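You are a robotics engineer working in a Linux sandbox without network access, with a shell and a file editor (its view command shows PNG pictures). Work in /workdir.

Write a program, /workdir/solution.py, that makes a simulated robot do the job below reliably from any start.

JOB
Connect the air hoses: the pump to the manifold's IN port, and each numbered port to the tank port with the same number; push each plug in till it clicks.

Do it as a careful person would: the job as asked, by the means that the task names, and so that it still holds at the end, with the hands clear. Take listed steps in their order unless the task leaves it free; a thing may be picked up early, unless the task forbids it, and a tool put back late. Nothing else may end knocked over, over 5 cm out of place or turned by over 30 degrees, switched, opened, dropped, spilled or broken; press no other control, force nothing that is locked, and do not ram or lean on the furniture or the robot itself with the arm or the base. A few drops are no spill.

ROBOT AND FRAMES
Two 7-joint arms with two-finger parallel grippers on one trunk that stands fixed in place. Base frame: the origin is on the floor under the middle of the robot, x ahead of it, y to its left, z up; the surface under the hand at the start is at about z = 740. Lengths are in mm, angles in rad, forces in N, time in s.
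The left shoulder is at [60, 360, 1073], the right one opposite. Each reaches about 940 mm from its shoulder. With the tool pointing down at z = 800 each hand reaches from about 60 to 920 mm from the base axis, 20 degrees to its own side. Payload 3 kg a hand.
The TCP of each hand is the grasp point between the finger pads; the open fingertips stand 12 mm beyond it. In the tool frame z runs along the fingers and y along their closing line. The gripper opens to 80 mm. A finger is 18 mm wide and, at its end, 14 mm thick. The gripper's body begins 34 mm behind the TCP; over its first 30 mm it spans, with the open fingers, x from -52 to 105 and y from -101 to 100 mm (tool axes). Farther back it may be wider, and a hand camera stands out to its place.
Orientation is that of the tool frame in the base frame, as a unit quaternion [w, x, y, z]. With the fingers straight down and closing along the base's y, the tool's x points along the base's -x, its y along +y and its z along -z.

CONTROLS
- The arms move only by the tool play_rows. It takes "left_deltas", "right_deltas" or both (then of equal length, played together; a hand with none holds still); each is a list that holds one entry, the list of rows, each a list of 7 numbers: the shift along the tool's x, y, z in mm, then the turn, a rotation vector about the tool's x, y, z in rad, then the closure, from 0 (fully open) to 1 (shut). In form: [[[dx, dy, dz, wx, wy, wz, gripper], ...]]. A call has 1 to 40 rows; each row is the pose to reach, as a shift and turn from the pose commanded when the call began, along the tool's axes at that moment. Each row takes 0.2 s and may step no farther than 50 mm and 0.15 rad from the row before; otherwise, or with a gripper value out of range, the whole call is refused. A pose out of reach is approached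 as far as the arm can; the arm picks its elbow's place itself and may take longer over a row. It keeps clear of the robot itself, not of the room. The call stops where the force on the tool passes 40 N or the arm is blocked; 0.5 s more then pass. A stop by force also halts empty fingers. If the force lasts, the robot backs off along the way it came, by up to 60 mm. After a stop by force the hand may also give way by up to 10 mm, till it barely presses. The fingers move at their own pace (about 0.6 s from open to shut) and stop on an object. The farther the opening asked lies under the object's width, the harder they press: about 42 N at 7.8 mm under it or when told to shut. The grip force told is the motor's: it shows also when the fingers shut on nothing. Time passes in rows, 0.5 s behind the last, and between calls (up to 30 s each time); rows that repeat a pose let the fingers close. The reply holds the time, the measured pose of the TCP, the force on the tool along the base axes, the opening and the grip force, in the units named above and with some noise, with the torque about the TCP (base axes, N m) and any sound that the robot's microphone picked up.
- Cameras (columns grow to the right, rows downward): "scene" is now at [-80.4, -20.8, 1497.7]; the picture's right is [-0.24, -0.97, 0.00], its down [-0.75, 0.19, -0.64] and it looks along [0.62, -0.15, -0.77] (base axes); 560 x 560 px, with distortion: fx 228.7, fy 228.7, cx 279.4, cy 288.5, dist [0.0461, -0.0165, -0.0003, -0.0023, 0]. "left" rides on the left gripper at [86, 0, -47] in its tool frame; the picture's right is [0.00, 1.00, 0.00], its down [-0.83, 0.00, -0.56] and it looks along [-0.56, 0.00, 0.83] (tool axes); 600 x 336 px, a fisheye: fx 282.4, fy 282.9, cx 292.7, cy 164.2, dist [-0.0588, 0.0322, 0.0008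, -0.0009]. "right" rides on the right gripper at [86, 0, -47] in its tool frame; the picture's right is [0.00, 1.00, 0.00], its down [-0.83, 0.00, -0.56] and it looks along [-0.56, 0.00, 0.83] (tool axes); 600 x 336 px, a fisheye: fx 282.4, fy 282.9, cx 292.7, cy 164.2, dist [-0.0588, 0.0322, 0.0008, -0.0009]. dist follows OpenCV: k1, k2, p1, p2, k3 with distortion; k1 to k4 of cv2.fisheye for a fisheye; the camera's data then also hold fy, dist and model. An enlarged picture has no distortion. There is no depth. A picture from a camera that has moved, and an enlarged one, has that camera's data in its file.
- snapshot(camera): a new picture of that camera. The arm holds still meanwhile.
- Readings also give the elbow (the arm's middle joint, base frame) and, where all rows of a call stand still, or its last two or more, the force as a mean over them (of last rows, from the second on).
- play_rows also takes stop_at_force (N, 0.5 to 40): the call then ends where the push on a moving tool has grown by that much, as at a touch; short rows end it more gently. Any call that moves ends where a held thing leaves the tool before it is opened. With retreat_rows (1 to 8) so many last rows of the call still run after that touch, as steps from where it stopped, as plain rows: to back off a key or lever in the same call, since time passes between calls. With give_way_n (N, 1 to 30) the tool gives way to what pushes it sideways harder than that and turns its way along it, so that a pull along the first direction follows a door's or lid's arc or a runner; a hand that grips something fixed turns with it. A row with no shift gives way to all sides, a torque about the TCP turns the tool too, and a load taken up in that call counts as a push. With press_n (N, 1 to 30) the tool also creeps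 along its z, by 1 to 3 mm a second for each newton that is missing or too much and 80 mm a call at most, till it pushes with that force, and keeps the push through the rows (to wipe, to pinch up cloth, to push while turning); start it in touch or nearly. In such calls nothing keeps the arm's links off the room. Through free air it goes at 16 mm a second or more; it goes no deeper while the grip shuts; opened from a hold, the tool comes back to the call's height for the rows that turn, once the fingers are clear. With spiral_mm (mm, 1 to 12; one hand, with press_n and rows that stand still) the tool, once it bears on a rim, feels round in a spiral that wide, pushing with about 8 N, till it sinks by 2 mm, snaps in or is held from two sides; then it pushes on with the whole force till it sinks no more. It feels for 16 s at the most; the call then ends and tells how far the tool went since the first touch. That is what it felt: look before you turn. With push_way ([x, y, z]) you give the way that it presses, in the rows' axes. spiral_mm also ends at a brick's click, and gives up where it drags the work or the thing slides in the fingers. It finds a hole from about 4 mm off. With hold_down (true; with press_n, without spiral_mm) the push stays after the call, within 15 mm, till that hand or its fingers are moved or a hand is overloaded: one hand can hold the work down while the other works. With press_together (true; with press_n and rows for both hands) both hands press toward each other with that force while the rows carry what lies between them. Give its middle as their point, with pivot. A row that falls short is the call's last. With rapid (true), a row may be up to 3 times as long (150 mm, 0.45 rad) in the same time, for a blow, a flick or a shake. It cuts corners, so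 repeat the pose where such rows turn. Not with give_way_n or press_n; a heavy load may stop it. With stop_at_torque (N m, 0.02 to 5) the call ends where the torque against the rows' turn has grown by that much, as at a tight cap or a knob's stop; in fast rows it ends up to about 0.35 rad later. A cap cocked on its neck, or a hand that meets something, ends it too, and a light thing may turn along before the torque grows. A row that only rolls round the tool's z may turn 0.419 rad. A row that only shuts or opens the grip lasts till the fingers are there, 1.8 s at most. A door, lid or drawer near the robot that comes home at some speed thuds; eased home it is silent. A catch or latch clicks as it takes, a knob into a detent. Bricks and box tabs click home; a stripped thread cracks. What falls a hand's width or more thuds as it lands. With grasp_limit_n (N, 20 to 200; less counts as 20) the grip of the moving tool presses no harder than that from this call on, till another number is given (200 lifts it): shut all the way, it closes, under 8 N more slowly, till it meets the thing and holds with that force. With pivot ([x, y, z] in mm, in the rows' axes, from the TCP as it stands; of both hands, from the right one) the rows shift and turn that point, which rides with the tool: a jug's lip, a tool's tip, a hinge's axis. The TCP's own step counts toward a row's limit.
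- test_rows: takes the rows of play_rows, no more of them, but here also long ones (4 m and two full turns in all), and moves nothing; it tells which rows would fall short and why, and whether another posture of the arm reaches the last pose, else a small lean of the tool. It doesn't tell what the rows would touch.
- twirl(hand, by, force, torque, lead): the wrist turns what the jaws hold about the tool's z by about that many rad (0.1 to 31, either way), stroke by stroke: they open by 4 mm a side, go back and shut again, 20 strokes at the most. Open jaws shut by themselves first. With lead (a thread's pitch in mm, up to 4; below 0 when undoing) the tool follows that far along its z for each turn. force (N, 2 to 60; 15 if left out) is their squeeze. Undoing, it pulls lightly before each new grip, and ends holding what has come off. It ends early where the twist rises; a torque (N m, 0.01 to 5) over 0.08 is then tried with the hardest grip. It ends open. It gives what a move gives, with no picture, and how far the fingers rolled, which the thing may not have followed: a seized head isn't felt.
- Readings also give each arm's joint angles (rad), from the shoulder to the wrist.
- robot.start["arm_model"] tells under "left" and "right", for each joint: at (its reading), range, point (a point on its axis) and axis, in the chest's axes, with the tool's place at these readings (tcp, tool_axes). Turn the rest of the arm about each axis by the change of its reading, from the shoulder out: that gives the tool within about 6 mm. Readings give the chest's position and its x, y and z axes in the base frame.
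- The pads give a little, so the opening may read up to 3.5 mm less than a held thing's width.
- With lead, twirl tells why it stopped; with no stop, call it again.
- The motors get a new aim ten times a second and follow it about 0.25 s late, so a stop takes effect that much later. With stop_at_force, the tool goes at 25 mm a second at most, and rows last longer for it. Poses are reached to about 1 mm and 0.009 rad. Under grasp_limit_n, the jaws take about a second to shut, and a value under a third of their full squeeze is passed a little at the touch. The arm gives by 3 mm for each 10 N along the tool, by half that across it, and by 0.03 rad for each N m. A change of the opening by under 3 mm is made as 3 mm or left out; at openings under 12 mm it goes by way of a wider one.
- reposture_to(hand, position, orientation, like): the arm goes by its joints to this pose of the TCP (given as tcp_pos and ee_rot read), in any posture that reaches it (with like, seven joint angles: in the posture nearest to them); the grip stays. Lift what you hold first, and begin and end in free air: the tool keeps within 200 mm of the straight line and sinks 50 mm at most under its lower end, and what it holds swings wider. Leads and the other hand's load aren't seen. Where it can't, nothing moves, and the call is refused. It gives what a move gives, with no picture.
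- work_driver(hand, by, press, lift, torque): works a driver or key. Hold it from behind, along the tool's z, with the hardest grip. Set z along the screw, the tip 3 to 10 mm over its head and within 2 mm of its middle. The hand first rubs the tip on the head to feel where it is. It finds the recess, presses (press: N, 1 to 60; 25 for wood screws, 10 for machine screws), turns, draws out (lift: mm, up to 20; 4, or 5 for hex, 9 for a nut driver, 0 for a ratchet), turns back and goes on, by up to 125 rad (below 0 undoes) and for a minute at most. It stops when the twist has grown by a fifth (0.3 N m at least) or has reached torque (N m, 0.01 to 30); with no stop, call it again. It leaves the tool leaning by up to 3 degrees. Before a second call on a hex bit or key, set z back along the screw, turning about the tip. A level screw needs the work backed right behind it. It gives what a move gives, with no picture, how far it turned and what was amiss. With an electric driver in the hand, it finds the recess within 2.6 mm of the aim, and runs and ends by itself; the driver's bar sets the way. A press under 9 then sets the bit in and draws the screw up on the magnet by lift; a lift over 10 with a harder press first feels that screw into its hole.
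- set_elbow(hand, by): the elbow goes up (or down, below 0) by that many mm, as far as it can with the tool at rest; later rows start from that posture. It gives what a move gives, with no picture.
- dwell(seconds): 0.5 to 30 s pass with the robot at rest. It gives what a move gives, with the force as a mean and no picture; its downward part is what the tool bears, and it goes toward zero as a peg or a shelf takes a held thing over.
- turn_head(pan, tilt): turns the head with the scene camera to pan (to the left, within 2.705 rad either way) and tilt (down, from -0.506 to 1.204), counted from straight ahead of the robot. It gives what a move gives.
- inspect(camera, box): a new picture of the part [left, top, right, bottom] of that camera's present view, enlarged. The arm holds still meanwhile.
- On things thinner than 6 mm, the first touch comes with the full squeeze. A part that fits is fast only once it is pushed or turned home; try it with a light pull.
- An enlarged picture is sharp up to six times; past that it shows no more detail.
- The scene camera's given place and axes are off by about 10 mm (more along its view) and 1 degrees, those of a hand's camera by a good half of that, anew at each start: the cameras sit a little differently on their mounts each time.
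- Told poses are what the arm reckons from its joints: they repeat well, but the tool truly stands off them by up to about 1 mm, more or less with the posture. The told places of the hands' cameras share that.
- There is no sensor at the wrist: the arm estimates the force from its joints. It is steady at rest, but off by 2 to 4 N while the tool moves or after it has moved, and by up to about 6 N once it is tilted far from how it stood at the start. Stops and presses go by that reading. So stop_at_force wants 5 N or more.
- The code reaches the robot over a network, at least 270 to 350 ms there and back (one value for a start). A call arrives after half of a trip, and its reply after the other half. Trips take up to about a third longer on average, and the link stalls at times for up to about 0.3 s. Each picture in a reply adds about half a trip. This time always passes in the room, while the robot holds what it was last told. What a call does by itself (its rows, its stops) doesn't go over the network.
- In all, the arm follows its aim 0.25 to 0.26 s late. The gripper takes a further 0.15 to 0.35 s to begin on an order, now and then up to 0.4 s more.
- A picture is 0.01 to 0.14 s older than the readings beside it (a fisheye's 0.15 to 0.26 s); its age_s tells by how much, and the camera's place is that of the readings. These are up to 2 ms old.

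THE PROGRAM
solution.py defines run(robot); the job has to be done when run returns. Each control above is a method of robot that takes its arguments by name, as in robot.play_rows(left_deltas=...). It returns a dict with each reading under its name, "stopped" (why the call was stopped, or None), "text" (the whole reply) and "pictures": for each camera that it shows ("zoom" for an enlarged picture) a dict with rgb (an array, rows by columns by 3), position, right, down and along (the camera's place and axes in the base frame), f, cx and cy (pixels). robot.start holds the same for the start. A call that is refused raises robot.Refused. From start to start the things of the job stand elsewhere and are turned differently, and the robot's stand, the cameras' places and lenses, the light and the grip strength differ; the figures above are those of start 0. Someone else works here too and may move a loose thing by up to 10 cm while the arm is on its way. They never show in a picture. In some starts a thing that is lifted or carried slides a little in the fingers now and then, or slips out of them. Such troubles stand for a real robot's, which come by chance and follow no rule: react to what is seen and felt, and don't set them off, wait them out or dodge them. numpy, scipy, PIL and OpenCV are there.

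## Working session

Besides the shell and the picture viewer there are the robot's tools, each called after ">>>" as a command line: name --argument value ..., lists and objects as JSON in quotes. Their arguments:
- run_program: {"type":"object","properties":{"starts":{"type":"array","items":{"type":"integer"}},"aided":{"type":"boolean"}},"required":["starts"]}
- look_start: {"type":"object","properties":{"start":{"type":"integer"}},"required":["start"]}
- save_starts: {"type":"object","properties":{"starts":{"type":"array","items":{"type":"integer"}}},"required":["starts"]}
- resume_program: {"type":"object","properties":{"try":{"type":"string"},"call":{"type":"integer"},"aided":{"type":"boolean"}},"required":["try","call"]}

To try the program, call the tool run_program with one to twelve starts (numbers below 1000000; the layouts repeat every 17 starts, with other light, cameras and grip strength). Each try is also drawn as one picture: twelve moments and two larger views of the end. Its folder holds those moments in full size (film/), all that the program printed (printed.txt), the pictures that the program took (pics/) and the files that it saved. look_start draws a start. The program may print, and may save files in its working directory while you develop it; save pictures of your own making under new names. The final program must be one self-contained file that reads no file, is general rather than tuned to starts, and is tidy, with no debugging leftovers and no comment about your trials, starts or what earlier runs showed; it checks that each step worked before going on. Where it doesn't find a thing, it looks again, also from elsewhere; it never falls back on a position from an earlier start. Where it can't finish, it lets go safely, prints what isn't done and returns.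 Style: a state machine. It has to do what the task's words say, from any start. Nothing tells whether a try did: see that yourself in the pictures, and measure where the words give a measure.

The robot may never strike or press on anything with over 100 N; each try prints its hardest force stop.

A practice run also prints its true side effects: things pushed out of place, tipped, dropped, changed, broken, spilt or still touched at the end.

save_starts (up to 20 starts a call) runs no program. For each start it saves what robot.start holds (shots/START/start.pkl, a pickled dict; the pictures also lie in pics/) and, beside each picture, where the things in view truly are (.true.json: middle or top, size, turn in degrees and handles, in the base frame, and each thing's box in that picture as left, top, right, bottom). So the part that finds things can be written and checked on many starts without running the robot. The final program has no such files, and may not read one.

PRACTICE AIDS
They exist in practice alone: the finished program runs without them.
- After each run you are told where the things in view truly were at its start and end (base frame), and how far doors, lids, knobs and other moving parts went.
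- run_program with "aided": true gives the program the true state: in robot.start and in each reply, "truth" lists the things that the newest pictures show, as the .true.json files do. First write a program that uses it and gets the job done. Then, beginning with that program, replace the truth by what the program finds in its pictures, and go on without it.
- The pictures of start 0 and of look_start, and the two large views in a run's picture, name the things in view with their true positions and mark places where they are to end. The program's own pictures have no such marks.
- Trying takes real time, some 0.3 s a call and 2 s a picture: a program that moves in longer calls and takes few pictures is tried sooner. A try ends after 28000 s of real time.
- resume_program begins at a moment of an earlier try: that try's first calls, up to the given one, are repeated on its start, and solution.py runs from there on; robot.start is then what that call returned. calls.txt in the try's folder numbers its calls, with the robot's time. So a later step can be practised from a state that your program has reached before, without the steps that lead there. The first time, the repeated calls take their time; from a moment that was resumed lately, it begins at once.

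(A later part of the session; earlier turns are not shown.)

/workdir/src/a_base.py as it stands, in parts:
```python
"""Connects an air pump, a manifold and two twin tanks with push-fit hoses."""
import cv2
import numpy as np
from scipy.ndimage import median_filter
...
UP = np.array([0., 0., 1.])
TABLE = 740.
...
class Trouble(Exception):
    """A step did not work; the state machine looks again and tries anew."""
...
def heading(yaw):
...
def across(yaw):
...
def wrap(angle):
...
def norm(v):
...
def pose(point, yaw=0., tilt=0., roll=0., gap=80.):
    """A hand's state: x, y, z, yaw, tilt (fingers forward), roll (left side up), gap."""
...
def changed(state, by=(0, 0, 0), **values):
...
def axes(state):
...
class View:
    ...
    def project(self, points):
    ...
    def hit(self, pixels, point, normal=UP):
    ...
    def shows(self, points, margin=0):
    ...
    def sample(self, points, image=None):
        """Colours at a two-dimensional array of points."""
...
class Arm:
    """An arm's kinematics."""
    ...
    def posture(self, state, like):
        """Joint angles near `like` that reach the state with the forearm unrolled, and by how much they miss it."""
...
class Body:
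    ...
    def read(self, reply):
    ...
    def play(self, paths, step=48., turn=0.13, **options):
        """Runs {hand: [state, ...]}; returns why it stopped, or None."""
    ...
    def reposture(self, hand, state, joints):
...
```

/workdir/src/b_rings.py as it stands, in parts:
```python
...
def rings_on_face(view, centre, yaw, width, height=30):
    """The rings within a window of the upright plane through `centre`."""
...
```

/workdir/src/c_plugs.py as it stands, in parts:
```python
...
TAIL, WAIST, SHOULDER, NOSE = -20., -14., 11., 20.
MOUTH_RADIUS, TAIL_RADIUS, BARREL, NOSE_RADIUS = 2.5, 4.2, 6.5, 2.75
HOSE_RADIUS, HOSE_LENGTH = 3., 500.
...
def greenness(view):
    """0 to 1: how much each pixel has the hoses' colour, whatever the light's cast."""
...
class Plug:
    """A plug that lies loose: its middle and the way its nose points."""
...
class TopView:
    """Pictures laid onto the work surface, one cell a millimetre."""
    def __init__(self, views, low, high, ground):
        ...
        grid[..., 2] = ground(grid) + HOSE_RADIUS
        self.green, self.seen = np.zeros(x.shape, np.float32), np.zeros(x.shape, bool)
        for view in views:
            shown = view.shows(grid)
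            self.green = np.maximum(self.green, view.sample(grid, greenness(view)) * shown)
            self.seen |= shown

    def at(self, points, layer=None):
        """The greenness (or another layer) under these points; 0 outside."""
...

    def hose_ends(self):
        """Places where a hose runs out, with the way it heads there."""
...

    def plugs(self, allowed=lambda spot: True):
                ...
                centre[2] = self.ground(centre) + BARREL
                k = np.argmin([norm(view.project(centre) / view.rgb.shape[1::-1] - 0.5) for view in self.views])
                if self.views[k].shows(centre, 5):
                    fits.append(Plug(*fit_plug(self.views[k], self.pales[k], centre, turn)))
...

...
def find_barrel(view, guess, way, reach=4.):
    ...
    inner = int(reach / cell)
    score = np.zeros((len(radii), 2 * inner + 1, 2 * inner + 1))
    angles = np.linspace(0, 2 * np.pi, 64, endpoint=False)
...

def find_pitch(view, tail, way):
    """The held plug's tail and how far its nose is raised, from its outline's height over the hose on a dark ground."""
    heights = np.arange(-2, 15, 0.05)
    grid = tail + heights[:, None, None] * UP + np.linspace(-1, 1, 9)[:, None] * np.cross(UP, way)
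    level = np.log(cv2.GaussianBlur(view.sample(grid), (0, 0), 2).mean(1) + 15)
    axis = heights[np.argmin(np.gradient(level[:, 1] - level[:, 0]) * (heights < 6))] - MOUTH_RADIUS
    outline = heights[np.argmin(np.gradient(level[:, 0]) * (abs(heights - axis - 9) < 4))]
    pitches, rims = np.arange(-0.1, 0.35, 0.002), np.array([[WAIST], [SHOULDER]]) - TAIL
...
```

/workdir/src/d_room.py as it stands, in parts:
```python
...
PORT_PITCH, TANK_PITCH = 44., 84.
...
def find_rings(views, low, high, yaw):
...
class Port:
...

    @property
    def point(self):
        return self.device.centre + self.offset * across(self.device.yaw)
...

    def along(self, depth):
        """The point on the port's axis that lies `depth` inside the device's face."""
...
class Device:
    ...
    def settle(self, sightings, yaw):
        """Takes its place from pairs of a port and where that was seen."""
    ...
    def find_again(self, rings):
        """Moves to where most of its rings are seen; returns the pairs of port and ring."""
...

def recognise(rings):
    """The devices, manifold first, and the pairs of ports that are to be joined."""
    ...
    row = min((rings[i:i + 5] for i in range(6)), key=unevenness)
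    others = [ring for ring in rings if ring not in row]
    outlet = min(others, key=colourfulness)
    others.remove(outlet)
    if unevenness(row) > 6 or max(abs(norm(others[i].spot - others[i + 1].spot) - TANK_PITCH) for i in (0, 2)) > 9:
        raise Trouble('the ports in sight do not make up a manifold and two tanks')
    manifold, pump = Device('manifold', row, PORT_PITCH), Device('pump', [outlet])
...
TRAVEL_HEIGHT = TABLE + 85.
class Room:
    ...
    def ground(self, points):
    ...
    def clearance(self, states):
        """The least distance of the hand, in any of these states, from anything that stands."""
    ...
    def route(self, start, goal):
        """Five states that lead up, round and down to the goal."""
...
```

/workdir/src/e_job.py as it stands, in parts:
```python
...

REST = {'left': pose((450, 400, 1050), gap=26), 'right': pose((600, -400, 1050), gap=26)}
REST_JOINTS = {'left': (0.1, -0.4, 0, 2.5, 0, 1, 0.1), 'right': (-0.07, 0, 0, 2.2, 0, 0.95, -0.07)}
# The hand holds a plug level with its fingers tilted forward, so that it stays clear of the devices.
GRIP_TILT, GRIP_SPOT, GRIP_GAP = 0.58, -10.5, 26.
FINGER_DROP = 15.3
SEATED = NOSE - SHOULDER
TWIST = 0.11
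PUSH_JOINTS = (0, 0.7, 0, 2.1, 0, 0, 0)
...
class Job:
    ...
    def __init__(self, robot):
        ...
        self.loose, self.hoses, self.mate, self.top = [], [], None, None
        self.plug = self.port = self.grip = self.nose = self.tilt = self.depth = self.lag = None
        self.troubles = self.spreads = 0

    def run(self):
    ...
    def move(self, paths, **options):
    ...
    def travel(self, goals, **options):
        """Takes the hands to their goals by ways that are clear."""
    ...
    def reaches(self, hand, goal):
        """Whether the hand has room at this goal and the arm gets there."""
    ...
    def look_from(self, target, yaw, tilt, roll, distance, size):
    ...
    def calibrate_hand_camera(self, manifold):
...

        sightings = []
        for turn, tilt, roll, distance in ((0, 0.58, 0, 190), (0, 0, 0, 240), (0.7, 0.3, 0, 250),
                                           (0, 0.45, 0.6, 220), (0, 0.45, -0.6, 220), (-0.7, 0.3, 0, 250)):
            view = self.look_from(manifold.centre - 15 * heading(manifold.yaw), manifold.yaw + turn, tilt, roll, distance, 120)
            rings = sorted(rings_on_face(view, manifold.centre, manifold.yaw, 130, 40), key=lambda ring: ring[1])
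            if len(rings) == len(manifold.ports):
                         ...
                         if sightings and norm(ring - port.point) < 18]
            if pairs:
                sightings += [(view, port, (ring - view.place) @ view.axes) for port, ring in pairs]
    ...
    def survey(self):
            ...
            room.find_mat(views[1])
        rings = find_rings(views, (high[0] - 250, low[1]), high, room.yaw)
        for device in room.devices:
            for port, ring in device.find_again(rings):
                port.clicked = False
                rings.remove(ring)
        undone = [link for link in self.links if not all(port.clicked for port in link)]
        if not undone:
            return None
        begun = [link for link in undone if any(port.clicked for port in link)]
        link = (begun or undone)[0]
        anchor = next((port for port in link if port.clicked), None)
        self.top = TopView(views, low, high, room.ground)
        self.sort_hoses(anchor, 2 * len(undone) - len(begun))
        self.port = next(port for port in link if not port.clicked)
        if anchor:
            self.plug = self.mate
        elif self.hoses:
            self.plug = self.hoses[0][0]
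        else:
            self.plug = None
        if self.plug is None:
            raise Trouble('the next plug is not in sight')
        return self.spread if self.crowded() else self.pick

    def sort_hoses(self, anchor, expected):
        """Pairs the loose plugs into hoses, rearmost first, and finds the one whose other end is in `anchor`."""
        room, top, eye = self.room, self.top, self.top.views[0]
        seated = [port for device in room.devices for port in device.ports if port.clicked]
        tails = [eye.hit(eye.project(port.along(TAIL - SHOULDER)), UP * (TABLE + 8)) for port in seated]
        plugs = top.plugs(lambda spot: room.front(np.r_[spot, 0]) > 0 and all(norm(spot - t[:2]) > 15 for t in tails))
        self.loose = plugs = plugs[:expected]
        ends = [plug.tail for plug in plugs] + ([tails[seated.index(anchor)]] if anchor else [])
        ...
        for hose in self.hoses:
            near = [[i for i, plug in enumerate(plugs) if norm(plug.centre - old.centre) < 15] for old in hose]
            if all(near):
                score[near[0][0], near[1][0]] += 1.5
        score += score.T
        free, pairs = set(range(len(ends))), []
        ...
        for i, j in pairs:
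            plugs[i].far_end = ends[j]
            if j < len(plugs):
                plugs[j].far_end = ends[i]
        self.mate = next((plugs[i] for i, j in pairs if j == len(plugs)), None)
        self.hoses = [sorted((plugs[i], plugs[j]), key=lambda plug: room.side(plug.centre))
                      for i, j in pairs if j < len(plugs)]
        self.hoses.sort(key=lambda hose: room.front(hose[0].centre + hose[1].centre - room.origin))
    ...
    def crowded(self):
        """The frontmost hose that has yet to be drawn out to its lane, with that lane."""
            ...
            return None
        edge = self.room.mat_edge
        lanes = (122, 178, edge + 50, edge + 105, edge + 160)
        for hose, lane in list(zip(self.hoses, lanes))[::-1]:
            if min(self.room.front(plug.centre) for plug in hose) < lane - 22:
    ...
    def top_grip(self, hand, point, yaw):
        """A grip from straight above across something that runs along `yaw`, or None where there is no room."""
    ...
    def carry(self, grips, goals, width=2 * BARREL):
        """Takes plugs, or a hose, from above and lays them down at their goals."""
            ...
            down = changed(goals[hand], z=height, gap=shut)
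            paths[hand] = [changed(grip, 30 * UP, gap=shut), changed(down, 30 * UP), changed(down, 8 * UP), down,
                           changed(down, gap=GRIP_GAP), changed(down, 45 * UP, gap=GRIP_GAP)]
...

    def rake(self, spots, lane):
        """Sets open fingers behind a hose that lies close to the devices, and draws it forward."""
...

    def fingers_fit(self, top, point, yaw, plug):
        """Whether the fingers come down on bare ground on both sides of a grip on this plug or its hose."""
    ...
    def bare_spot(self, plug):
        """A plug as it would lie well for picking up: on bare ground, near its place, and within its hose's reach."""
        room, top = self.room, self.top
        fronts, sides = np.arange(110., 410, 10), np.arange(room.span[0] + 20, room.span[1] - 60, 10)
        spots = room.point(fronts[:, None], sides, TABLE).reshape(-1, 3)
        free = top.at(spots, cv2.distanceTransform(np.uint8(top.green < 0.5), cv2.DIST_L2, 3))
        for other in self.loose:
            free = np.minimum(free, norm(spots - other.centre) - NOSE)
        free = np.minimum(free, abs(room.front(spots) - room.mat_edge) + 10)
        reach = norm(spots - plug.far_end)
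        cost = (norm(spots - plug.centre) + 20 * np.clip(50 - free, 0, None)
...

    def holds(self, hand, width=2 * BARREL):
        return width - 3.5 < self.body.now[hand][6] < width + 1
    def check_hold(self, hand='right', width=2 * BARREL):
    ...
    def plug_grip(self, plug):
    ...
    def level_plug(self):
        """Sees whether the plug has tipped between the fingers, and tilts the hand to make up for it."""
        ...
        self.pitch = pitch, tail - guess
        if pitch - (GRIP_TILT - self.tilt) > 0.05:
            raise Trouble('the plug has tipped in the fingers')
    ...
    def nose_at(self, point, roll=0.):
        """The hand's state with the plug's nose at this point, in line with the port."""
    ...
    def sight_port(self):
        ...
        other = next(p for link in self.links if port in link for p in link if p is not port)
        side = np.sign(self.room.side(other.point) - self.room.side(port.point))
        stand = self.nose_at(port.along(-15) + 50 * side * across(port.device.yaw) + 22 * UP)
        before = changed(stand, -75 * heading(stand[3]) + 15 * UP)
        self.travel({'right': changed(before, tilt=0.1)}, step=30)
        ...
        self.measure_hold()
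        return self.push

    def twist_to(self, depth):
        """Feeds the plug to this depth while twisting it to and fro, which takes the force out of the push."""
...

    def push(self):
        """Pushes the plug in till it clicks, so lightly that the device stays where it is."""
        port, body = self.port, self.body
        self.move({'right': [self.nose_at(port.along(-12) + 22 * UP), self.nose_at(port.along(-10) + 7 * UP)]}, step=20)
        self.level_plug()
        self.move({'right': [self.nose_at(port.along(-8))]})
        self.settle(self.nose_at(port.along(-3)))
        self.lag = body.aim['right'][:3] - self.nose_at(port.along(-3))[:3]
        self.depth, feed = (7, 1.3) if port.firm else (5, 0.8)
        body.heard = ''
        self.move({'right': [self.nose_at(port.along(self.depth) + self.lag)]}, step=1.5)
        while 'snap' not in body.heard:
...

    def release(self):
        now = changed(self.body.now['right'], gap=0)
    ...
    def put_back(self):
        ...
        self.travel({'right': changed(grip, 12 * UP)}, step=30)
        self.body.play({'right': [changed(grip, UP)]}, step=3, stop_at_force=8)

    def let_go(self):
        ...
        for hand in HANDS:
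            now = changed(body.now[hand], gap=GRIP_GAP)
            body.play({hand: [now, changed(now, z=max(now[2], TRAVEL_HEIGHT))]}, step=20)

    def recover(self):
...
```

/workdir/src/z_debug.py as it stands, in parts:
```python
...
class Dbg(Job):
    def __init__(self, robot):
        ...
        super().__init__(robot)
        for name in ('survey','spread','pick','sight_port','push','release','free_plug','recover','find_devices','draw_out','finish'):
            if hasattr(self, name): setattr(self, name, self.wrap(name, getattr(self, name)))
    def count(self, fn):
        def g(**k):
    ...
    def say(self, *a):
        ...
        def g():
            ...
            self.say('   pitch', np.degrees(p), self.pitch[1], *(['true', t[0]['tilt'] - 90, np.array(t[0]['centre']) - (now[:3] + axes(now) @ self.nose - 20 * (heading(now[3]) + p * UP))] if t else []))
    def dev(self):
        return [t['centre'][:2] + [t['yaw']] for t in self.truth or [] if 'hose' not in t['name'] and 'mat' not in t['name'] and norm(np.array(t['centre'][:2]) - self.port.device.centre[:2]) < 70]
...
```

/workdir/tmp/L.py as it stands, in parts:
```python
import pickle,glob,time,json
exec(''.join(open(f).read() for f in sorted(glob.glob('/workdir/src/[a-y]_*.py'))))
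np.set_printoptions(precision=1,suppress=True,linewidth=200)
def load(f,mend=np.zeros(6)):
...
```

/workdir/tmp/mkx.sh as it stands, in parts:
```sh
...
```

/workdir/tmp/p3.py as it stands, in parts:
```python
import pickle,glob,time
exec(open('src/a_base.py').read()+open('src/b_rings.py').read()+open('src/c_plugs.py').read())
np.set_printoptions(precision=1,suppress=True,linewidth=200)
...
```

View /workdir/tmp/a.png

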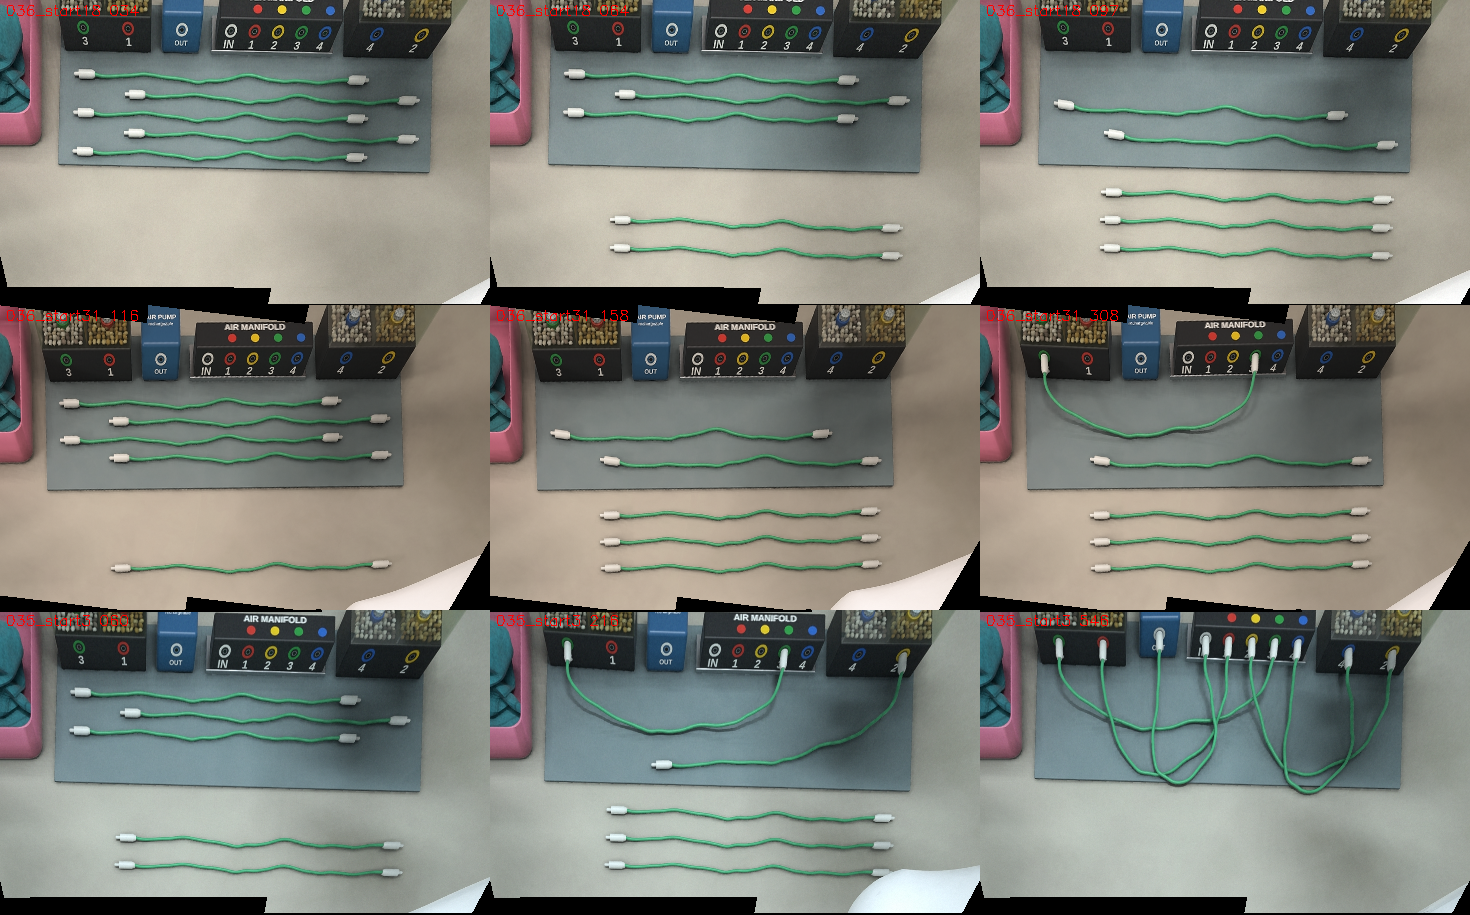

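```bash
cd /workdir && python3 - <<'E'
def rep(a,b):
    global s
    assert s.count(a)==1,(s.count(a),a)
    s=s.replace(a,b)
def between(a,b,new):
    global s
    i=s.index(a); j=s.index(b,i); s=s[:i]+new+s[j:]

p='src/c_plugs.py'; s=open(p).read()
rep("* (heights < 6))] - MOUTH_RADIUS","* (abs(heights - MOUTH_RADIUS) < 2))] - MOUTH_RADIUS")
rep("(abs(heights - axis - 9) < 4)","(abs(heights - axis - 8.5) < 3.5)")
rep("    heights = np.arange(-2, 15, 0.05)","    heights = np.arange(-1, 15, 0.05)")
rep('''                k = np.argmin([norm(view.project(centre) / view.rgb.shape[1::-1] - 0.5) for view in self.views])
''','''                k = self.best_view(centre)
''')
rep('''    def hose_ends(self):''','''    def best_view(self, point):
        return np.argmin([norm(view.project(point) / view.rgb.shape[1::-1] - 0.5) for view in self.views])

    def shadows(self, point):
        """Where each view shows a point that is off the ground."""
        return np.array([view.hit(view.project(point), UP * (TABLE + 8)) for view in self.views])

    def elbow_room(self, plug, plugs):
        """A layer with the distance from all but this plug and its hose."""
        def cells(points):
            return np.int32(np.asarray(points)[:, :2] - self.low)[:, ::-1].copy()

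        bare = np.uint8(self.green < 0.5)
        cv2.polylines(bare, [cells(plug.course)], False, 1, 12)
        for other in plugs:
            if other is not plug:
                cv2.polylines(bare, [cells([other.tail, other.centre + NOSE * heading(other.yaw)])], False, 0, 13)
        return cv2.distanceTransform(bare, cv2.DIST_L2, 3)

    def hose_ends(self):''')
rep("        self.green, self.seen = np.zeros(x.shape, np.float32), np.zeros(x.shape, bool)\n        for view in views:\n            shown = view.shows(grid)\n            self.green = np.maximum(self.green, view.sample(grid, greenness(view)) * shown)\n            self.seen |= shown\n",
    "        self.green = np.max([view.sample(grid, greenness(view)) * view.shows(grid) for view in views], 0)\n")
open(p,'w').write(s)

p='src/d_room.py'; s=open(p).read()
between("    @property\n    def firm","    def along(self","")
between("def recognise(rings):","    others = [ring for",'''def even_row(rings):
    """The five rings that follow each other at the manifold's pitch."""
    def unevenness(row):
        return abs(norm(np.diff([ring.spot for ring in row], axis=0)) - PORT_PITCH).max()

    row = min((rings[i:i + 5] for i in range(len(rings) - 4)), key=unevenness, default=None)
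    if row is None or unevenness(row) > 6:
        raise Trouble('the manifold is not in sight')
    return row


def recognise(rings):
    """The devices, manifold first, and the pairs of ports that are to be joined."""
    def colourfulness(ring):
        return np.ptp(ring.tint)

    if len(rings) != 10:
        raise Trouble(f'{len(rings)} ports are in sight, not ten')
    row = even_row(rings)
''')
rep("if unevenness(row) > 6 or max(","if max(")
rep("'the ports in sight do not make up a manifold and two tanks'","'the two tanks are not in sight'")
open(p,'w').write(s)

p='src/e_job.py'; s=open(p).read()
between("REST = {","# The hand holds",'''REST = {'left': pose((450, 400, 1050), gap=26), 'right': pose((650, -200, 1050), gap=26)}
REST_JOINTS = {'left': (-0.09, -0.45, 0, 2.59, 0, 1, -0.09), 'right': (0.26, 0.21, 0, 1.85, 0, 1.08, 0.26)}
''')
rep("GRIP_TILT, GRIP_SPOT, GRIP_GAP = 0.58, -10.5, 26.","GRIP_TILT, GRIP_SPOT, GRIP_GAP, WIDE_GAP = 0.58, -10.5, 26., 60.")
rep("        self.troubles = self.spreads = 0\n","        self.troubles = self.spreads = self.misses = 0\n        self.tried_holds = []\n")
rep('''        sightings = []
        for turn''','''        view, window = self.look_from(manifold.centre, manifold.yaw, 0, 0, 290, 170), (90, 190, 0)
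        row = even_row(find_rings([view], manifold.centre - window, manifold.centre + window, manifold.yaw))
        manifold.settle([(port, ring.spot) for port, ring in zip(manifold.ports, row)], manifold.yaw)
        sightings = []
        for turn''')
between("            rings = sorted(rings_on_face(view, manifold.centre","            if pairs:",'''            rings = rings_on_face(view, manifold.centre, manifold.yaw, 115, 25)
            pairs = [(port, ring) for port in manifold.ports for ring in rings if norm(ring - port.point) < 20]
''')
between("        rings = find_rings(views, (high[0] - 250","    def sort_hoses",'''        rings = find_rings(views, (high[0] - 250, low[1]), high, room.yaw)
        empty = []
        for device in room.devices:
            for port, ring in device.find_again(rings):
                port.clicked = False
                empty.append(port)
                rings.remove(ring)
        undone = [link for link in self.links if not all(port.clicked for port in link)]
        if not undone:
            print('all five hoses are connected, and each plug has clicked')
            return None
        if self.misses % 2:
            sides = np.linspace(room.span[0] + 120, room.span[1] - 100, 3)
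            views = [self.look_from(room.point(220, side, TABLE), room.yaw, -0.3, 0, 420, 260) for side in sides]
        begun = [link for link in undone if any(port.clicked for port in link)]
        link = (begun or undone)[0]
        anchor = next((port for port in link if port.clicked), None)
        expected = 2 * len(undone) - len(begun)
        self.top = TopView(views, low, high, room.ground)
        self.sort_hoses(anchor, expected)
        self.port = next(port for port in link if not port.clicked)
        if self.port is self.entered and self.port not in empty and len(self.loose) < expected:
            return self.take_at_port
        self.plug = self.mate if anchor else self.hoses[0][0] if self.hoses else None
        if self.plug is None:
            self.misses += 1
            raise Trouble('the next plug is not in sight')
        self.misses = 0
        return self.spread if self.crowded() else self.pick

''')
rep("self.plug = self.port = self.grip","self.plug = self.port = self.entered = self.grip")
between("        room, top, eye = self.room","        score = np.zeros",'''        room, top = self.room, self.top
        tails = {port: port.along(TAIL - SHOULDER) for device in room.devices for port in device.ports if port.clicked}
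        shadows = {port: top.shadows(tail) for port, tail in tails.items()}
        plugs = top.plugs(lambda spot: room.front(np.r_[spot, 0]) > 0
                          and all(norm(spot - shadow[:, :2]).min() > 15 for shadow in shadows.values()))
        self.loose = plugs = plugs[:expected]
        ends = [plug.tail for plug in plugs] + ([shadows[anchor][top.best_view(tails[anchor])]] if anchor else [])
''')
rep('''            near = [[i for i, plug in enumerate(plugs) if norm(plug.centre - old.centre) < 15] for old in hose]
            if all(near):
                score[near[0][0], near[1][0]] += 1.5
''','''            moved = np.array([[norm(plug.centre - old.centre) for plug in plugs] for old in hose])
            if plugs and moved.min(1).max() < 15:
                score[tuple(moved.argmin(1))] += 1.5
''')
rep('''            plugs[i].far_end = ends[j]
            if j < len(plugs):
                plugs[j].far_end = ends[i]
''','''            if j < len(plugs):
                plugs[i].far_end, plugs[j].far_end = ends[j], ends[i]
            else:
                plugs[i].far_end = tails[anchor]
''')
between("        edge = self.room.mat_edge\n","        for hose, lane in","        lanes = self.room.mat_edge + np.array([-88, -28, 50, 105, 160])\n")
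between("            paths[hand] = [changed(grip, 30 * UP, gap=shut)","    def rake(self",'''            paths[hand] = self.room.route(changed(grip, gap=shut), changed(down, 8 * UP)) + self.letting_go(down)
        self.move(paths, step=30)

    @staticmethod
    def letting_go(down):
        """States that lay a thing down and open so wide that it cannot stay wedged between the fingers."""
        return [down, changed(down, gap=GRIP_GAP), changed(down, 14 * UP, gap=GRIP_GAP), changed(down, 14 * UP, gap=WIDE_GAP),
                changed(down, 60 * UP, gap=WIDE_GAP)]

''')
between("    def fingers_fit(self","    def holds(self",'''    def fingers_fit(self, top, point, yaw, plug, width=2 * BARREL):
        """Whether the fingers come down on bare ground on both sides of a grip on this plug or its hose."""
        beside = np.arange(width / 2 + 1.5, 29)
        along, side = np.meshgrid(np.arange(-9., 10), np.r_[-beside, beside])
        spots = point[:3] + along[..., None] * heading(yaw) + side[..., None] * across(yaw)
        others = [other.centre + s * heading(other.yaw) for other in self.loose
                  if norm(other.centre - plug.centre) > 11 for s in (-14, 0, 14)]
        return np.sum(top.at(spots) > 0.5) < 12 and all(norm((spots - other)[..., :2]).min() > BARREL for other in others)

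    def bare_spot(self, plug):
        """A way for the plug to lie in which it can be picked up, with its hose neither taut nor much bent."""
        room, layer = self.room, self.top.elbow_room(plug, self.loose)
        front, side, yaw = (values.ravel() for values in np.meshgrid(
            np.arange(70., 430, 10), np.arange(room.span[0], room.span[1], 15), room.yaw + np.linspace(-2.2, 2.2, 17)))
        spots, ways = room.point(front, side, TABLE), np.stack([np.cos(yaw), np.sin(yaw), 0 * yaw], -1)
        spare = np.min([self.top.at(spots + along * ways, layer) - needed
                        for along, needed in ((15, 12), (-10, 34), (-55, 10), (-85, 20), (-115, 20))]
                       + [abs(front - room.mat_edge) - 28], 0)
        reach = (spots - 60 * ways - plug.far_end) * (1, 1, 0)
        bend = np.arccos(np.clip(np.sum(reach * ways, 1) / norm(reach), -1, 1))
        shift = norm(spots - plug.centre)
        cost = (shift / 5 + 1000 * (shift < 40) + 10 * np.clip(12 - spare, 0, None) + 100 * bend**2
                + 20 * np.clip(norm(reach) - 0.76 * HOSE_LENGTH, 0, None) + np.clip(0.55 * HOSE_LENGTH - norm(reach), 0, None))
        goals = (Plug(spots[k], yaw[k]) for k in np.argsort(cost)[:600])
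        for goal in islice((goal for goal in goals if room.clearance(self.plug_grip(goal)) > 20), 0, 60, 4):
            if self.reaches('right', self.plug_grip(goal)):
                return goal
        raise Trouble('there is no room to lay the plug down')

    def free_plug(self):
        """Moves a plug that cannot be picked up where it lies, by its barrel or else by its hose."""
        room, plug = self.room, self.plug
        goal = self.bare_spot(plug)
        holds = [(plug.handle, plug.yaw, 0, 2 * BARREL)]
        for i in range(5, min(len(plug.course) - 2, 70), 4):
            spot, way = np.r_[plug.course[i], 0], plug.course[i - 2] - plug.course[i + 2]
            holds.append((spot + (room.ground(spot) + 13) * UP, np.arctan2(way[1], way[0]), 4 * i - TAIL, 2 * HOSE_RADIUS))
        for point, yaw, behind, width in holds:
            if any(norm(point - tried) < 8 for tried in self.tried_holds) or not self.fingers_fit(self.top, point, yaw, plug, width):
                continue
            for hand in ('right', 'left'):
                grip = self.top_grip(hand, point, yaw)
                if grip is None:
                    continue
                down = pose(goal.centre - behind * heading(goal.yaw) + 20 * UP, grip[3] + wrap(goal.yaw - yaw), gap=GRIP_GAP)
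                if self.reaches(hand, down):
                    self.tried_holds.append(point)
                    self.carry({hand: grip}, {hand: down}, width)
                    return self.survey
        self.tried_holds = []
        raise Trouble('neither the plug nor its hose can be gripped')

''')
rep("if pitch - (GRIP_TILT - self.tilt) > 0.05:","if pitch - (GRIP_TILT - self.tilt) > 0.07:")
between("        side = np.sign(self.room.side(other.point)","        before = changed",'''        self.aside = np.sign(self.room.side(other.point) - self.room.side(port.point)) * across(port.device.yaw)
        stand = self.nose_at(port.along(-15) + 50 * self.aside + 22 * UP)
''')
rep("        return self.push\n","        return self.line_up\n")
rep("self.depth = self.lag = None\n        self.troubles","self.depth = self.lag = self.aside = None\n        self.troubles")
between("    def twist_to(self","    def twist_to(self",'''    def line_up(self):
        """Levels the plug before the device's dark face, and sets its nose into the port."""
        port, body = self.port, self.body
        beside = port.along(-14) + 13 * self.aside
        self.move({'right': [self.nose_at(beside + 22 * UP), self.nose_at(beside - 2 * UP)]}, step=20)
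        self.level_plug()
        self.move({'right': [self.nose_at(port.along(-8))]})
        self.settle(self.nose_at(port.along(-3)))
        self.lag = body.aim['right'][:3] - self.nose_at(port.along(-3))[:3]
        self.depth, self.entered, body.heard = 6., port, ''
        self.move({'right': [self.nose_at(port.along(self.depth) + self.lag)]}, step=1.5)
        return self.push

    def take_at_port(self):
        """Takes hold again of a plug that has stayed in its port without clicking."""
        port = self.port
        self.nose, self.tilt, self.lag = HELD_NOSE, GRIP_TILT, np.zeros(3)
        grip = changed(self.nose_at(port.along(5)), gap=GRIP_GAP)
        above = changed(grip, 40 * UP - 30 * heading(grip[3]))
        self.travel({'right': changed(above, -60 * heading(grip[3]), tilt=0.1)})
        self.body.reposture('right', above, self.body.arms['right'].posture(above, PUSH_JOINTS)[0])
        self.move({'right': [changed(grip, 20 * UP), grip]}, step=5, stop_at_force=12)
        self.settle(grip)
        self.entered, self.body.heard = None, ''
        self.move({'right': [changed(self.body.aim['right'], gap=0)]})
        self.check_hold()
        self.depth = 5.
        return self.push

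''')
between("    def push(self):","    def release(self):",'''    def push(self):
        """Pushes the plug on till it clicks, ever more slowly, so that the device stays where it is."""
        while 'snap' not in self.body.heard:
            self.check_hold()
            if self.depth > SEATED + (11 if len(self.port.device.ports) == 1 else 17):
                raise Trouble('the plug did not click')
            self.twist_to(self.depth + np.interp(self.depth, (7, 14), (1.3, 0.45)))
        self.port.clicked = True
        return self.release

''')
rep("SEATED = NOSE - SHOULDER\n","HELD_NOSE = axes(pose((0, 0, 0), 0, GRIP_TILT)).T @ (NOSE - GRIP_SPOT, 0, BARREL - FINGER_DROP)\nSEATED = NOSE - SHOULDER\n")
rep('''        self.body.play({'right': [changed(grip, UP)]}, step=3, stop_at_force=8)
''','''        self.body.play({'right': [changed(grip, UP)]}, step=3, stop_at_force=8)
''')
rep('''            now = changed(body.now[hand], gap=GRIP_GAP)
            body.play({hand: [now, changed(now, z=max(now[2], TRAVEL_HEIGHT))]}, step=20)
''','''            if body.now[hand][2] < TRAVEL_HEIGHT + 100:
                body.play({hand: self.letting_go(changed(body.now[hand], gap=body.aim[hand][6]))}, step=20)
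''')
open(p,'w').write(s)
p='src/a_base.py'; s=open(p).read()
rep("import cv2\n","from itertools import islice\n\nimport cv2\n")
open(p,'w').write(s)
p='src/z_debug.py'; s=open(p).read()
rep("'draw_out','finish'","'line_up','take_at_port'")
rep("    def dev(self):",'''    def carry(self, grips, goals, width=13):
        if len(grips) == 1: self.say('   carry', width, {h: (int(self.room.front(g)), int(self.room.side(g)), int(np.degrees(g[3]))) for h, g in grips.items()}, {h: (int(self.room.front(g)), int(self.room.side(g)), int(np.degrees(g[3]))) for h, g in goals.items()})
        super().carry(grips, goals, width)
    def dev(self):''')
open(p,'w').write(s)
E
./mk.sh; python3 - <<'E'
exec(open('/workdir/tmp/cal.py').read())
st=pickle.load(open('/workdir/shots/0/start.pkl','rb'))
print(Arm(st,'right').posture(REST['right'],np.array(REST_JOINTS['right']))[0].round(2).tolist(), HELD_NOSE)
# first wide look, tried on the tilt-0 calibration pictures
for run,c in (('036_start22',(760.9,-241.2)),('036_start31',(706.5,-192.3))):
    zs=sorted(glob.glob(f'/workdir/runs/{run}/pics/*_zoom.png')); c=np.r_[c,787]; w=(90,190,0)
    t=time.time(); r=find_rings([load(zs[4])],c-w,c+w,0.); print([x.spot.round().tolist() for x in r],len(even_row(r)),time.time()-t)
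E
```

```text
[0.26, 0.21, 0.0, 1.86, -0.0, 1.08, 0.26] [-20.7   0.   24.1]
[[724.0, -313.0, 787.0], [725.0, -269.0, 787.0], [725.0, -225.0, 787.0], [726.0, -181.0, 787.0], [726.0, -137.0, 787.0]] 5 0.19540953636169434
[[730.0, -318.0, 787.0], [730.0, -273.0, 787.0], [730.0, -229.0, 787.0], [730.0, -184.0, 787.0], [730.0, -140.0, 787.0], [731.0, -47.0, 787.0]] 5 0.1866450309753418
```

```bash
cd /workdir && cat > tmp/faults.py <<'E'
MOST_TROUBLES = 10
class Faulty(Dbg):
    fired = ()
    def due(self, n):
        done = sum(p.clicked for l in self.links for p in l)
        if done in n and done not in self.fired:
            self.fired += (done,); self.say('   FAULT', done); return True
    def drop(self):
        a = self.body.aim['right']; self.body.play({'right': [changed(a, gap=70)] * 3}); self.body.play({'right': [changed(a, 30 * UP, gap=70), changed(a, 30 * UP, gap=0)]})
        raise Trouble('injected drop')
    def travel(self, goals, **o):
        super().travel(goals, **o)
        if self.nose is not None and self.holds('right') and self.due(DROP_BEFORE): self.drop()
    def measure_hold(self):
        if self.due(DROP_STAND): self.drop()
        return super().measure_hold()
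    def twist_to(self, depth):
        super().twist_to(depth)
        if depth > 8 and self.due(LOSE):
            a = self.body.aim['right']; self.body.play({'right': [changed(a, gap=26)] * 2 + [changed(a, 30 * UP, gap=26), changed(a, 30 * UP, gap=0)]})
            raise Trouble('injected loss')
def run(robot):
    Faulty(robot).run()
E
bash tmp/mkx.sh faults "DROP_BEFORE=(1,6); DROP_STAND=(4,7); LOSE=(2,)"; python3 -c "import ast;ast.parse(open('/workdir/solution.py').read())"
```

```text
(no output)
```

>>> run_program --starts '[22,26]' --aided true

```text
start 22: the program ran to its end; ended at 1009 s after 484 calls; force stops 0; side effects: none; picture: runs/037_start22/film.png
truly, at the start (base frame, mm): green air hose middle [678.0, -127.0, 748.0]; hose plug middle [682.0, 142.0, 751.0], turned -165.0 degrees; hose plug middle [674.0, -396.0, 752.0], turned -33.0 degrees; green air hose middle [638.0, -226.0, 748.0]; hose plug middle [642.0, 43.0, 751.0], turned -165.0 degrees; hose plug middle [634.0, -496.0, 752.0], turned -33.0 degrees; green air hose middle [602.0, -126.0, 748.0]; hose plug middle [606.0, 143.0, 751.0], turned -165.0 degrees; hose plug middle [598.0, -395.0, 751.0], turned -10.0 degrees; green air hose middle [562.0, -225.0, 748.0]; hose plug middle [566.0, 44.0, 751.0], turned -157.0 degrees; hose plug middle [559.0, -495.0, 751.0], turned -10.0 degrees; green air hose middle [526.0, -125.0, 748.0]; hose plug middle [530.0, 144.0, 751.0], turned -156.0 degrees; hose plug middle [522.0, -394.0, 751.0], turned -10.0 degrees; green and red twin tank middle [776.0, 97.0, 822.0], turned -91.0 degrees
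truly, at the end (base frame, mm): green air hose middle [635.0, -65.0, 763.0]; hose plug middle [726.0, 139.0, 787.0], turned -83.0 degrees; hose plug middle [722.0, -268.0, 787.0], turned -126.0 degrees; green air hose middle [595.0, -360.0, 763.0]; hose plug middle [723.0, -225.0, 786.0], turned 81.0 degrees; hose plug middle [718.0, -494.0, 786.0], turned 99.0 degrees; green air hose middle [595.0, -65.0, 763.0]; hose plug middle [724.0, 56.0, 786.0], turned 75.0 degrees; hose plug middle [724.0, -181.0, 786.0], turned 96.0 degrees; green air hose middle [566.0, -381.0, 757.0]; hose plug middle [684.0, -310.0, 752.0], turned 137.0 degrees; hose plug middle [720.0, -410.0, 786.0], turned 100.0 degrees; green air hose middle [339.0, -218.0, 743.0]; hose plug middle [341.0, 52.0, 747.0], turned -172.0 degrees; hose plug middle [335.0, -487.0, 747.0], turned -5.0 degrees; air manifold middle [770.0, -226.0, 776.0], turned -91.0 degrees
sight_port: injected drop
push: injected loss
sight_port: injected drop
sight_port: injected drop
sight_port: injected drop
pick: the hand has no free way
pick: the hand has no free way
pick: the hand has no free way
pick: the hand has no free way
pick: the hand has no free way
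pick: the hand has no free way
not done: the hose between the right tank and the manifold
not done: the hose between the manifold and the pump

start 26: the program ran to its end; ended at 962 s after 470 calls; force stops 0; side effects: none; picture: runs/037_start26/film.png
truly, at the start (base frame, mm): green air hose middle [733.0, -138.0, 748.0]; hose plug middle [730.0, 131.0, 751.0], turned -164.0 degrees; hose plug middle [736.0, -407.0, 752.0], turned -32.0 degrees; green air hose middle [696.0, -238.0, 748.0]; hose plug middle [694.0, 31.0, 751.0], turned -163.0 degrees; hose plug middle [699.0, -508.0, 752.0], turned -32.0 degrees; green air hose middle [657.0, -139.0, 748.0]; hose plug middle [654.0, 130.0, 751.0], turned -163.0 degrees; hose plug middle [660.0, -408.0, 751.0], turned -8.0 degrees; green air hose middle [620.0, -239.0, 748.0]; hose plug middle [618.0, 30.0, 751.0], turned -156.0 degrees; hose plug middle [623.0, -508.0, 751.0], turned -9.0 degrees; green air hose middle [581.0, -140.0, 748.0]; hose plug middle [578.0, 130.0, 751.0], turned -154.0 degrees; hose plug middle [584.0, -409.0, 751.0], turned -9.0 degrees; green and red twin tank middle [826.0, 88.0, 822.0], turned -89.0 degrees
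truly, at the end (base frame, mm): green air hose middle [691.0, -76.0, 763.0]; hose plug middle [775.0, 130.0, 787.0], turned 88.0 degrees; hose plug middle [782.0, -278.0, 787.0], turned 97.0 degrees; green air hose middle [656.0, -373.0, 763.0]; hose plug middle [781.0, -235.0, 786.0], turned 82.0 degrees; hose plug middle [782.0, -502.0, 786.0], turned 100.0 degrees; green air hose middle [649.0, -79.0, 764.0]; hose plug middle [776.0, 46.0, 786.0], turned 84.0 degrees; hose plug middle [781.0, -191.0, 786.0], turned 94.0 degrees; green air hose middle [627.0, -380.0, 757.0]; hose plug middle [743.0, -299.0, 752.0], turned -101.0 degrees; hose plug middle [781.0, -419.0, 786.0], turned -155.0 degrees; green air hose middle [398.0, -239.0, 743.0]; hose plug middle [394.0, 30.0, 747.0], turned -176.0 degrees; hose plug middle [401.0, -508.0, 747.0], turned -1.0 degrees; grey rubber mat middle [726.0, -188.0, 742.0], turned -89.0 degrees
sight_port: injected drop
push: injected loss
sight_port: injected drop
sight_port: injected drop
sight_port: injected drop
pick: the hand has no free way
pick: the hand has no free way
pick: the hand has no free way
pick: the hand has no free way
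pick: the hand has no free way
pick: the hand has no free way
not done: the hose between the right tank and the manifold
not done: the hose between the manifold and the pump
```

```bash
cd /workdir; for s in 22; do echo == $s; grep -E 'cal|FAULT|carry|pitch|!!|STOP|HEARD|snap|>> (free|take|pick)|hoses' runs/037_start$s/log.txt | sed -E 's/hoses ([0-9]+) .*mate/hoses \1 mate/' | cut -c1-150 | head -75; done;  echo == 26; grep -E 'cal|FAULT|carry|pitch|!!|STOP|HEARD|snap|>> (free|take)' runs/037_start26/log.txt | cut -c1-130 | head -42;  python3 - <<'E'
exec(open('/workdir/tmp/pk.py').read())
a=surveys('037_start22'); b=surveys('037_start26'); print(len(a),len(b))
E
```

```text
== 22
cal 116 0.22
hoses 10 mate None
hoses 10 mate None
hoses 10 mate None
hoses 10 mate None
hoses 10 mate None
hoses 10 mate None
>> pick 79 155.7
   pitch -0.34 [0. 0. 0.] true 0 [ 1.   0.3 -0.3]
      15.81 [14.4  0.  -1.2] [-5.6 -1.6 -1.9] [[764.0, -226.0, -90.0]] [92] [ 0.1 -0.2] heard: snap
hoses 9 mate (132, 401, 94)
>> pick 119 251.6
   FAULT 1
   HEARD 134 ['heard: thud']
!! Trouble('injected drop') [608.3  91.5 862.6  -0.    0.1   0.    0. ] [ 0.1  0.  -2.6] [ 1.1  0.8 -0.4  1.6  0.3  0.8  0.5]
hoses 9 mate (137, 341, 61)
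>> pick 141 290.9
   pitch 1.83 [ 0.   0.  -0.5] true 1 [ 1.3  0.2 -0.4]
      14.01 [11.6  1.4 -0.4] [-4.7  1.6 -2.2] [[779.0, 97.0, -92.0]] [92] [0.  0.5] heard: snap
hoses 8 mate None
>> pick 179 372.2
   pitch 0.92 [ 0.  0. -0.] true 0 [0.5 0.6 0.3]
   FAULT 2
!! Trouble('injected loss') [ 701.  -493.9  826.4   -0.     0.6    0.     0. ] [-0.3 -0.1 -2.4] [-0.5  0.6  0.2  2.1 -0.1 -0.2 -0.2]
hoses 7 mate None
>> take_at_port 210 430.6
      12.42 [10.2 -0.3 -1.1] [-7.3 -0.8 -1. ] [[771.0, -453.0, -90.0]] [92] [-0.1 -0.2] heard: snap
hoses 7 mate (201, 177, 94)
>> pick 227 478.6
   pitch 0.69 [ 0.   0.  -0.5] true 0 [ 0.1 -0.1  0. ]
      13.5 [11.1  0.2 -1.5] [-3.9 -0.7 -3. ] [[766.0, -226.0, -90.0]] [92] [ 0.2 -0.2] heard: snap
hoses 6 mate None
>> pick 262 555.2
   FAULT 4
!! Trouble('injected drop') [ 683.7 -131.1  848.2   -0.     0.6   -0.     0. ] [ 0.3 -0.3 -2. ] [ 0.8  0.6 -0.5  2.1  0.  -0.1  0.5]
hoses 6 mate None
>> pick 286 598.2
   pitch -3.09 [0. 0. 1.] true -4 [ 0.5 -0.6 -0.8]
      14.91 [13.6  0.4 -0.8] [-7.2  1.9 -2.8] [[769.0, -226.0, -91.0]] [93] [ 0.2 -0.2] heard: snap
hoses 5 mate (328, 411, 102)
>> pick 324 683.1
   pitch 1.03 [ 0.  0. -0.] true 0 [ 0.5  0.8 -0.7]
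      12.92 [11.5 -0.8 -0.7] [-4.8 -1.8 -3.6] [[782.0, 97.0, -91.0]] [91] [0.1 0.2] heard: snap
hoses 4 mate None
>> pick 359 756.9
   FAULT 6
   HEARD 371 ['heard: thud']
!! Trouble('injected drop') [ 605.4 -361.5  861.7    0.     0.1    0.     0. ] [ 0.2  0.3 -0.3] [-0.1  0.3  0.1  2.3 -0.1  0.4  0.1]
hoses 4 mate None
>> pick 377 792.1
>> free_plug 388 810.8
   carry 13.0 {'right': (110, -177, 140)} {'right': (269, -162, 100)}
hoses 4 mate None
>> pick 401 836.2
   pitch 1.15 [ 0.   0.  -0.3] true 1 [-0.3  0.4 -0.5]
      17.61 [16.   0.7 -1. ] [-5.7  3.1 -1.3] [[776.0, -453.0, -91.0]] [92] [-0.2 -0.2] heard: snap
hoses 3 mate (327, 191, 110)
>> pick 446 948.8
   FAULT 7
!! Trouble('injected drop') [ 685.8 -363.   847.1   -0.     0.6   -0.     0. ] [-0.3  0.1 -2. ] [ 0.   0.5 -0.   2.3  0.  -0.2 -0. ]
hoses 3 mate (40, -85, 0)
>> pick 469 991.4
!! Trouble('the hand has no free way') [ 649.5 -199.4 1050.4    0.     0.     0.    26. ] [ 0.  -0.3 -1. ] [ 0.4  0.2 -0.1  1.9  0.   1.1  0.2]
hoses 3 mate (40, -85, 0)
>> pick 472 991.4
!! Trouble('the hand has no free way') [ 649.5 -199.4 1050.4    0.     0.     0.    26. ] [ 0.  -0.3 -1. ] [ 0.4  0.2 -0.1  1.9  0.   1.1  0.2]
hoses 3 mate (40, -85, 0)
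>> pick 475 991.4
!! Trouble('the hand has no free way') [ 649.5 -199.4 1050.4    0.     0.     0.    26. ] [ 0.  -0.3 -1. ] [ 0.4  0.2 -0.1  1.9  0.   1.1  0.2]
hoses 3 mate (40, -85, 0)
>> pick 478 991.4
!! Trouble('the hand has no free way') [ 649.5 -199.4 1050.4    0.     0.     0.    26. ] [ 0.  -0.3 -1. ] [ 0.4  0.2 -0.1  1.9  0.   1.1  0.2]
hoses 3 mate (40, -85, 0)
>> pick 481 991.4
!! Trouble('the hand has no free way') [ 649.5 -199.4 1050.4    0.     0.     0.    26. ] [ 0.  -0.3 -1. ] [ 0.4  0.2 -0.1  1.9  0.   1.1  0.2]
== 26
cal 116 0.21
   pitch -0.8 [ 0.  0. -0.] true 0 [-1.   0.2 -0.1]
      14.46 [12.2 -0.5 -1.1] [-4.2 -0.3 -1. ] [[822.0, -235.0, -89.0]] [93] [ 0.  -0.1] heard: snap
   FAULT 1
   HEARD 133 ['heard: thud']
!! Trouble('injected drop') [660.3  78.6 863.    0.    0.1   0.    0. ] [1.1 1.5 0.3] [ 0.8  0.8 -0.3  1.4  0.2  0.8  0.5]
   pitch 3.21 [ 0.   0.  -0.5] true 3 [-0.2 -0.9 -0.5]
      12.92 [11.4  1.8  0.4] [-4.1  5.9 -0.4] [[829.0, 89.0, -91.0]] [90] [0.  0.6] heard: snap
   pitch 0.34 [0.  0.  0.2] true 0 [-1.  -0.3 -0.2]
   FAULT 2
!! Trouble('injected loss') [ 765.2 -503.9  827.2    0.     0.6    0.     0. ] [ 2.3  1.9 -0.2] [-0.5  0.8  0.3  1.9 -0.1 -0.  -0.
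>> take_at_port 205 415.2
      13.62 [11.1 -0.  -0. ] [-7.1  1.8  0.5] [[835.0, -462.0, -89.0]] [95] [-0.1 -0.1] heard: snap
   pitch 0.23 [0.  0.  1.1] true 0 [-0.8 -0.4 -0.3]
      12.92 [11.2  0.2 -1.2] [-5.5  3.5 -2.1] [[825.0, -234.0, -89.0]] [92] [ 0.1 -0.1] heard: snap
   FAULT 4
!! Trouble('injected drop') [ 741.1 -141.5  848.     0.     0.6   -0.     0. ] [ 1.6  3.5 -1.7] [ 0.7  0.7 -0.3  1.9  0.  -0.   0.
   pitch -2.64 [0.  0.  0.4] true -3 [-1.3 -0.1  0. ]
      14.01 [11.8  0.4 -0.5] [-5.3  3.1 -1.2] [] [91] [ 0.1 -0.1] heard: snap
   pitch 1.38 [ 0.   0.  -0.8] true 2 [ 0.3 -0.6 -0.3]
      12.26 [10.4 -0.7 -0.2] [-6.3  1.7 -1. ] [[832.0, 89.0, -90.0]] [90] [0.1 0.3] heard: snap
   FAULT 6
   HEARD 369 ['heard: thud']
!! Trouble('injected drop') [ 668.7 -372.5  861.     0.     0.1   -0.     0. ] [ 0.4  1.5 -1.5] [-0.2  0.5  0.1  2.1 -0.1  0.5  0.
>> free_plug 386 799.2
   carry 13.0 {'right': (104, -170, 144)} {'right': (270, -162, 101)}
   pitch 1.6 [ 0.   0.  -0.2] true 2 [-1.4 -0.2 -0.4]
      13.5 [11.5  1.8 -1.3] [-3.5  6.6 -4. ] [[838.0, -461.0, -90.0]] [92] [-0.1 -0.1] heard: snap
   FAULT 7
!! Trouble('injected drop') [ 749.  -373.1  847.8    0.     0.6    0.     0. ] [ 1.4  3.1 -3.4] [-0.1  0.6  0.1  2.   0.  -0.1 -0.
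!! Trouble('the hand has no free way') [ 649.5 -199.9 1050.3    0.     0.    -0.    25.9] [-0.6  1.4 -1.3] [ 0.3  0.2 -0.   1.9  0
!! Trouble('the hand has no free way') [ 649.5 -199.9 1050.3    0.     0.    -0.    25.9] [-0.6  1.4 -1.3] [ 0.3  0.2 -0.   1.9  0
!! Trouble('the hand has no free way') [ 649.5 -199.9 1050.3    0.     0.    -0.    25.9] [-0.6  1.4 -1.3] [ 0.3  0.2 -0.   1.9  0
!! Trouble('the hand has no free way') [ 649.5 -199.9 1050.3    0.     0.    -0.    25.9] [-0.6  1.4 -1.3] [ 0.3  0.2 -0.   1.9  0
!! Trouble('the hand has no free way') [ 649.5 -199.9 1050.3    0.     0.    -0.    25.9] [-0.6  1.4 -1.3] [ 0.3  0.2 -0.   1.9  0
!! Trouble('the hand has no free way') [ 649.5 -199.9 1050.3    0.     0.    -0.    25.9] [-0.6  1.4 -1.3] [ 0.3  0.2 -0.   1.9  0
25 25
```

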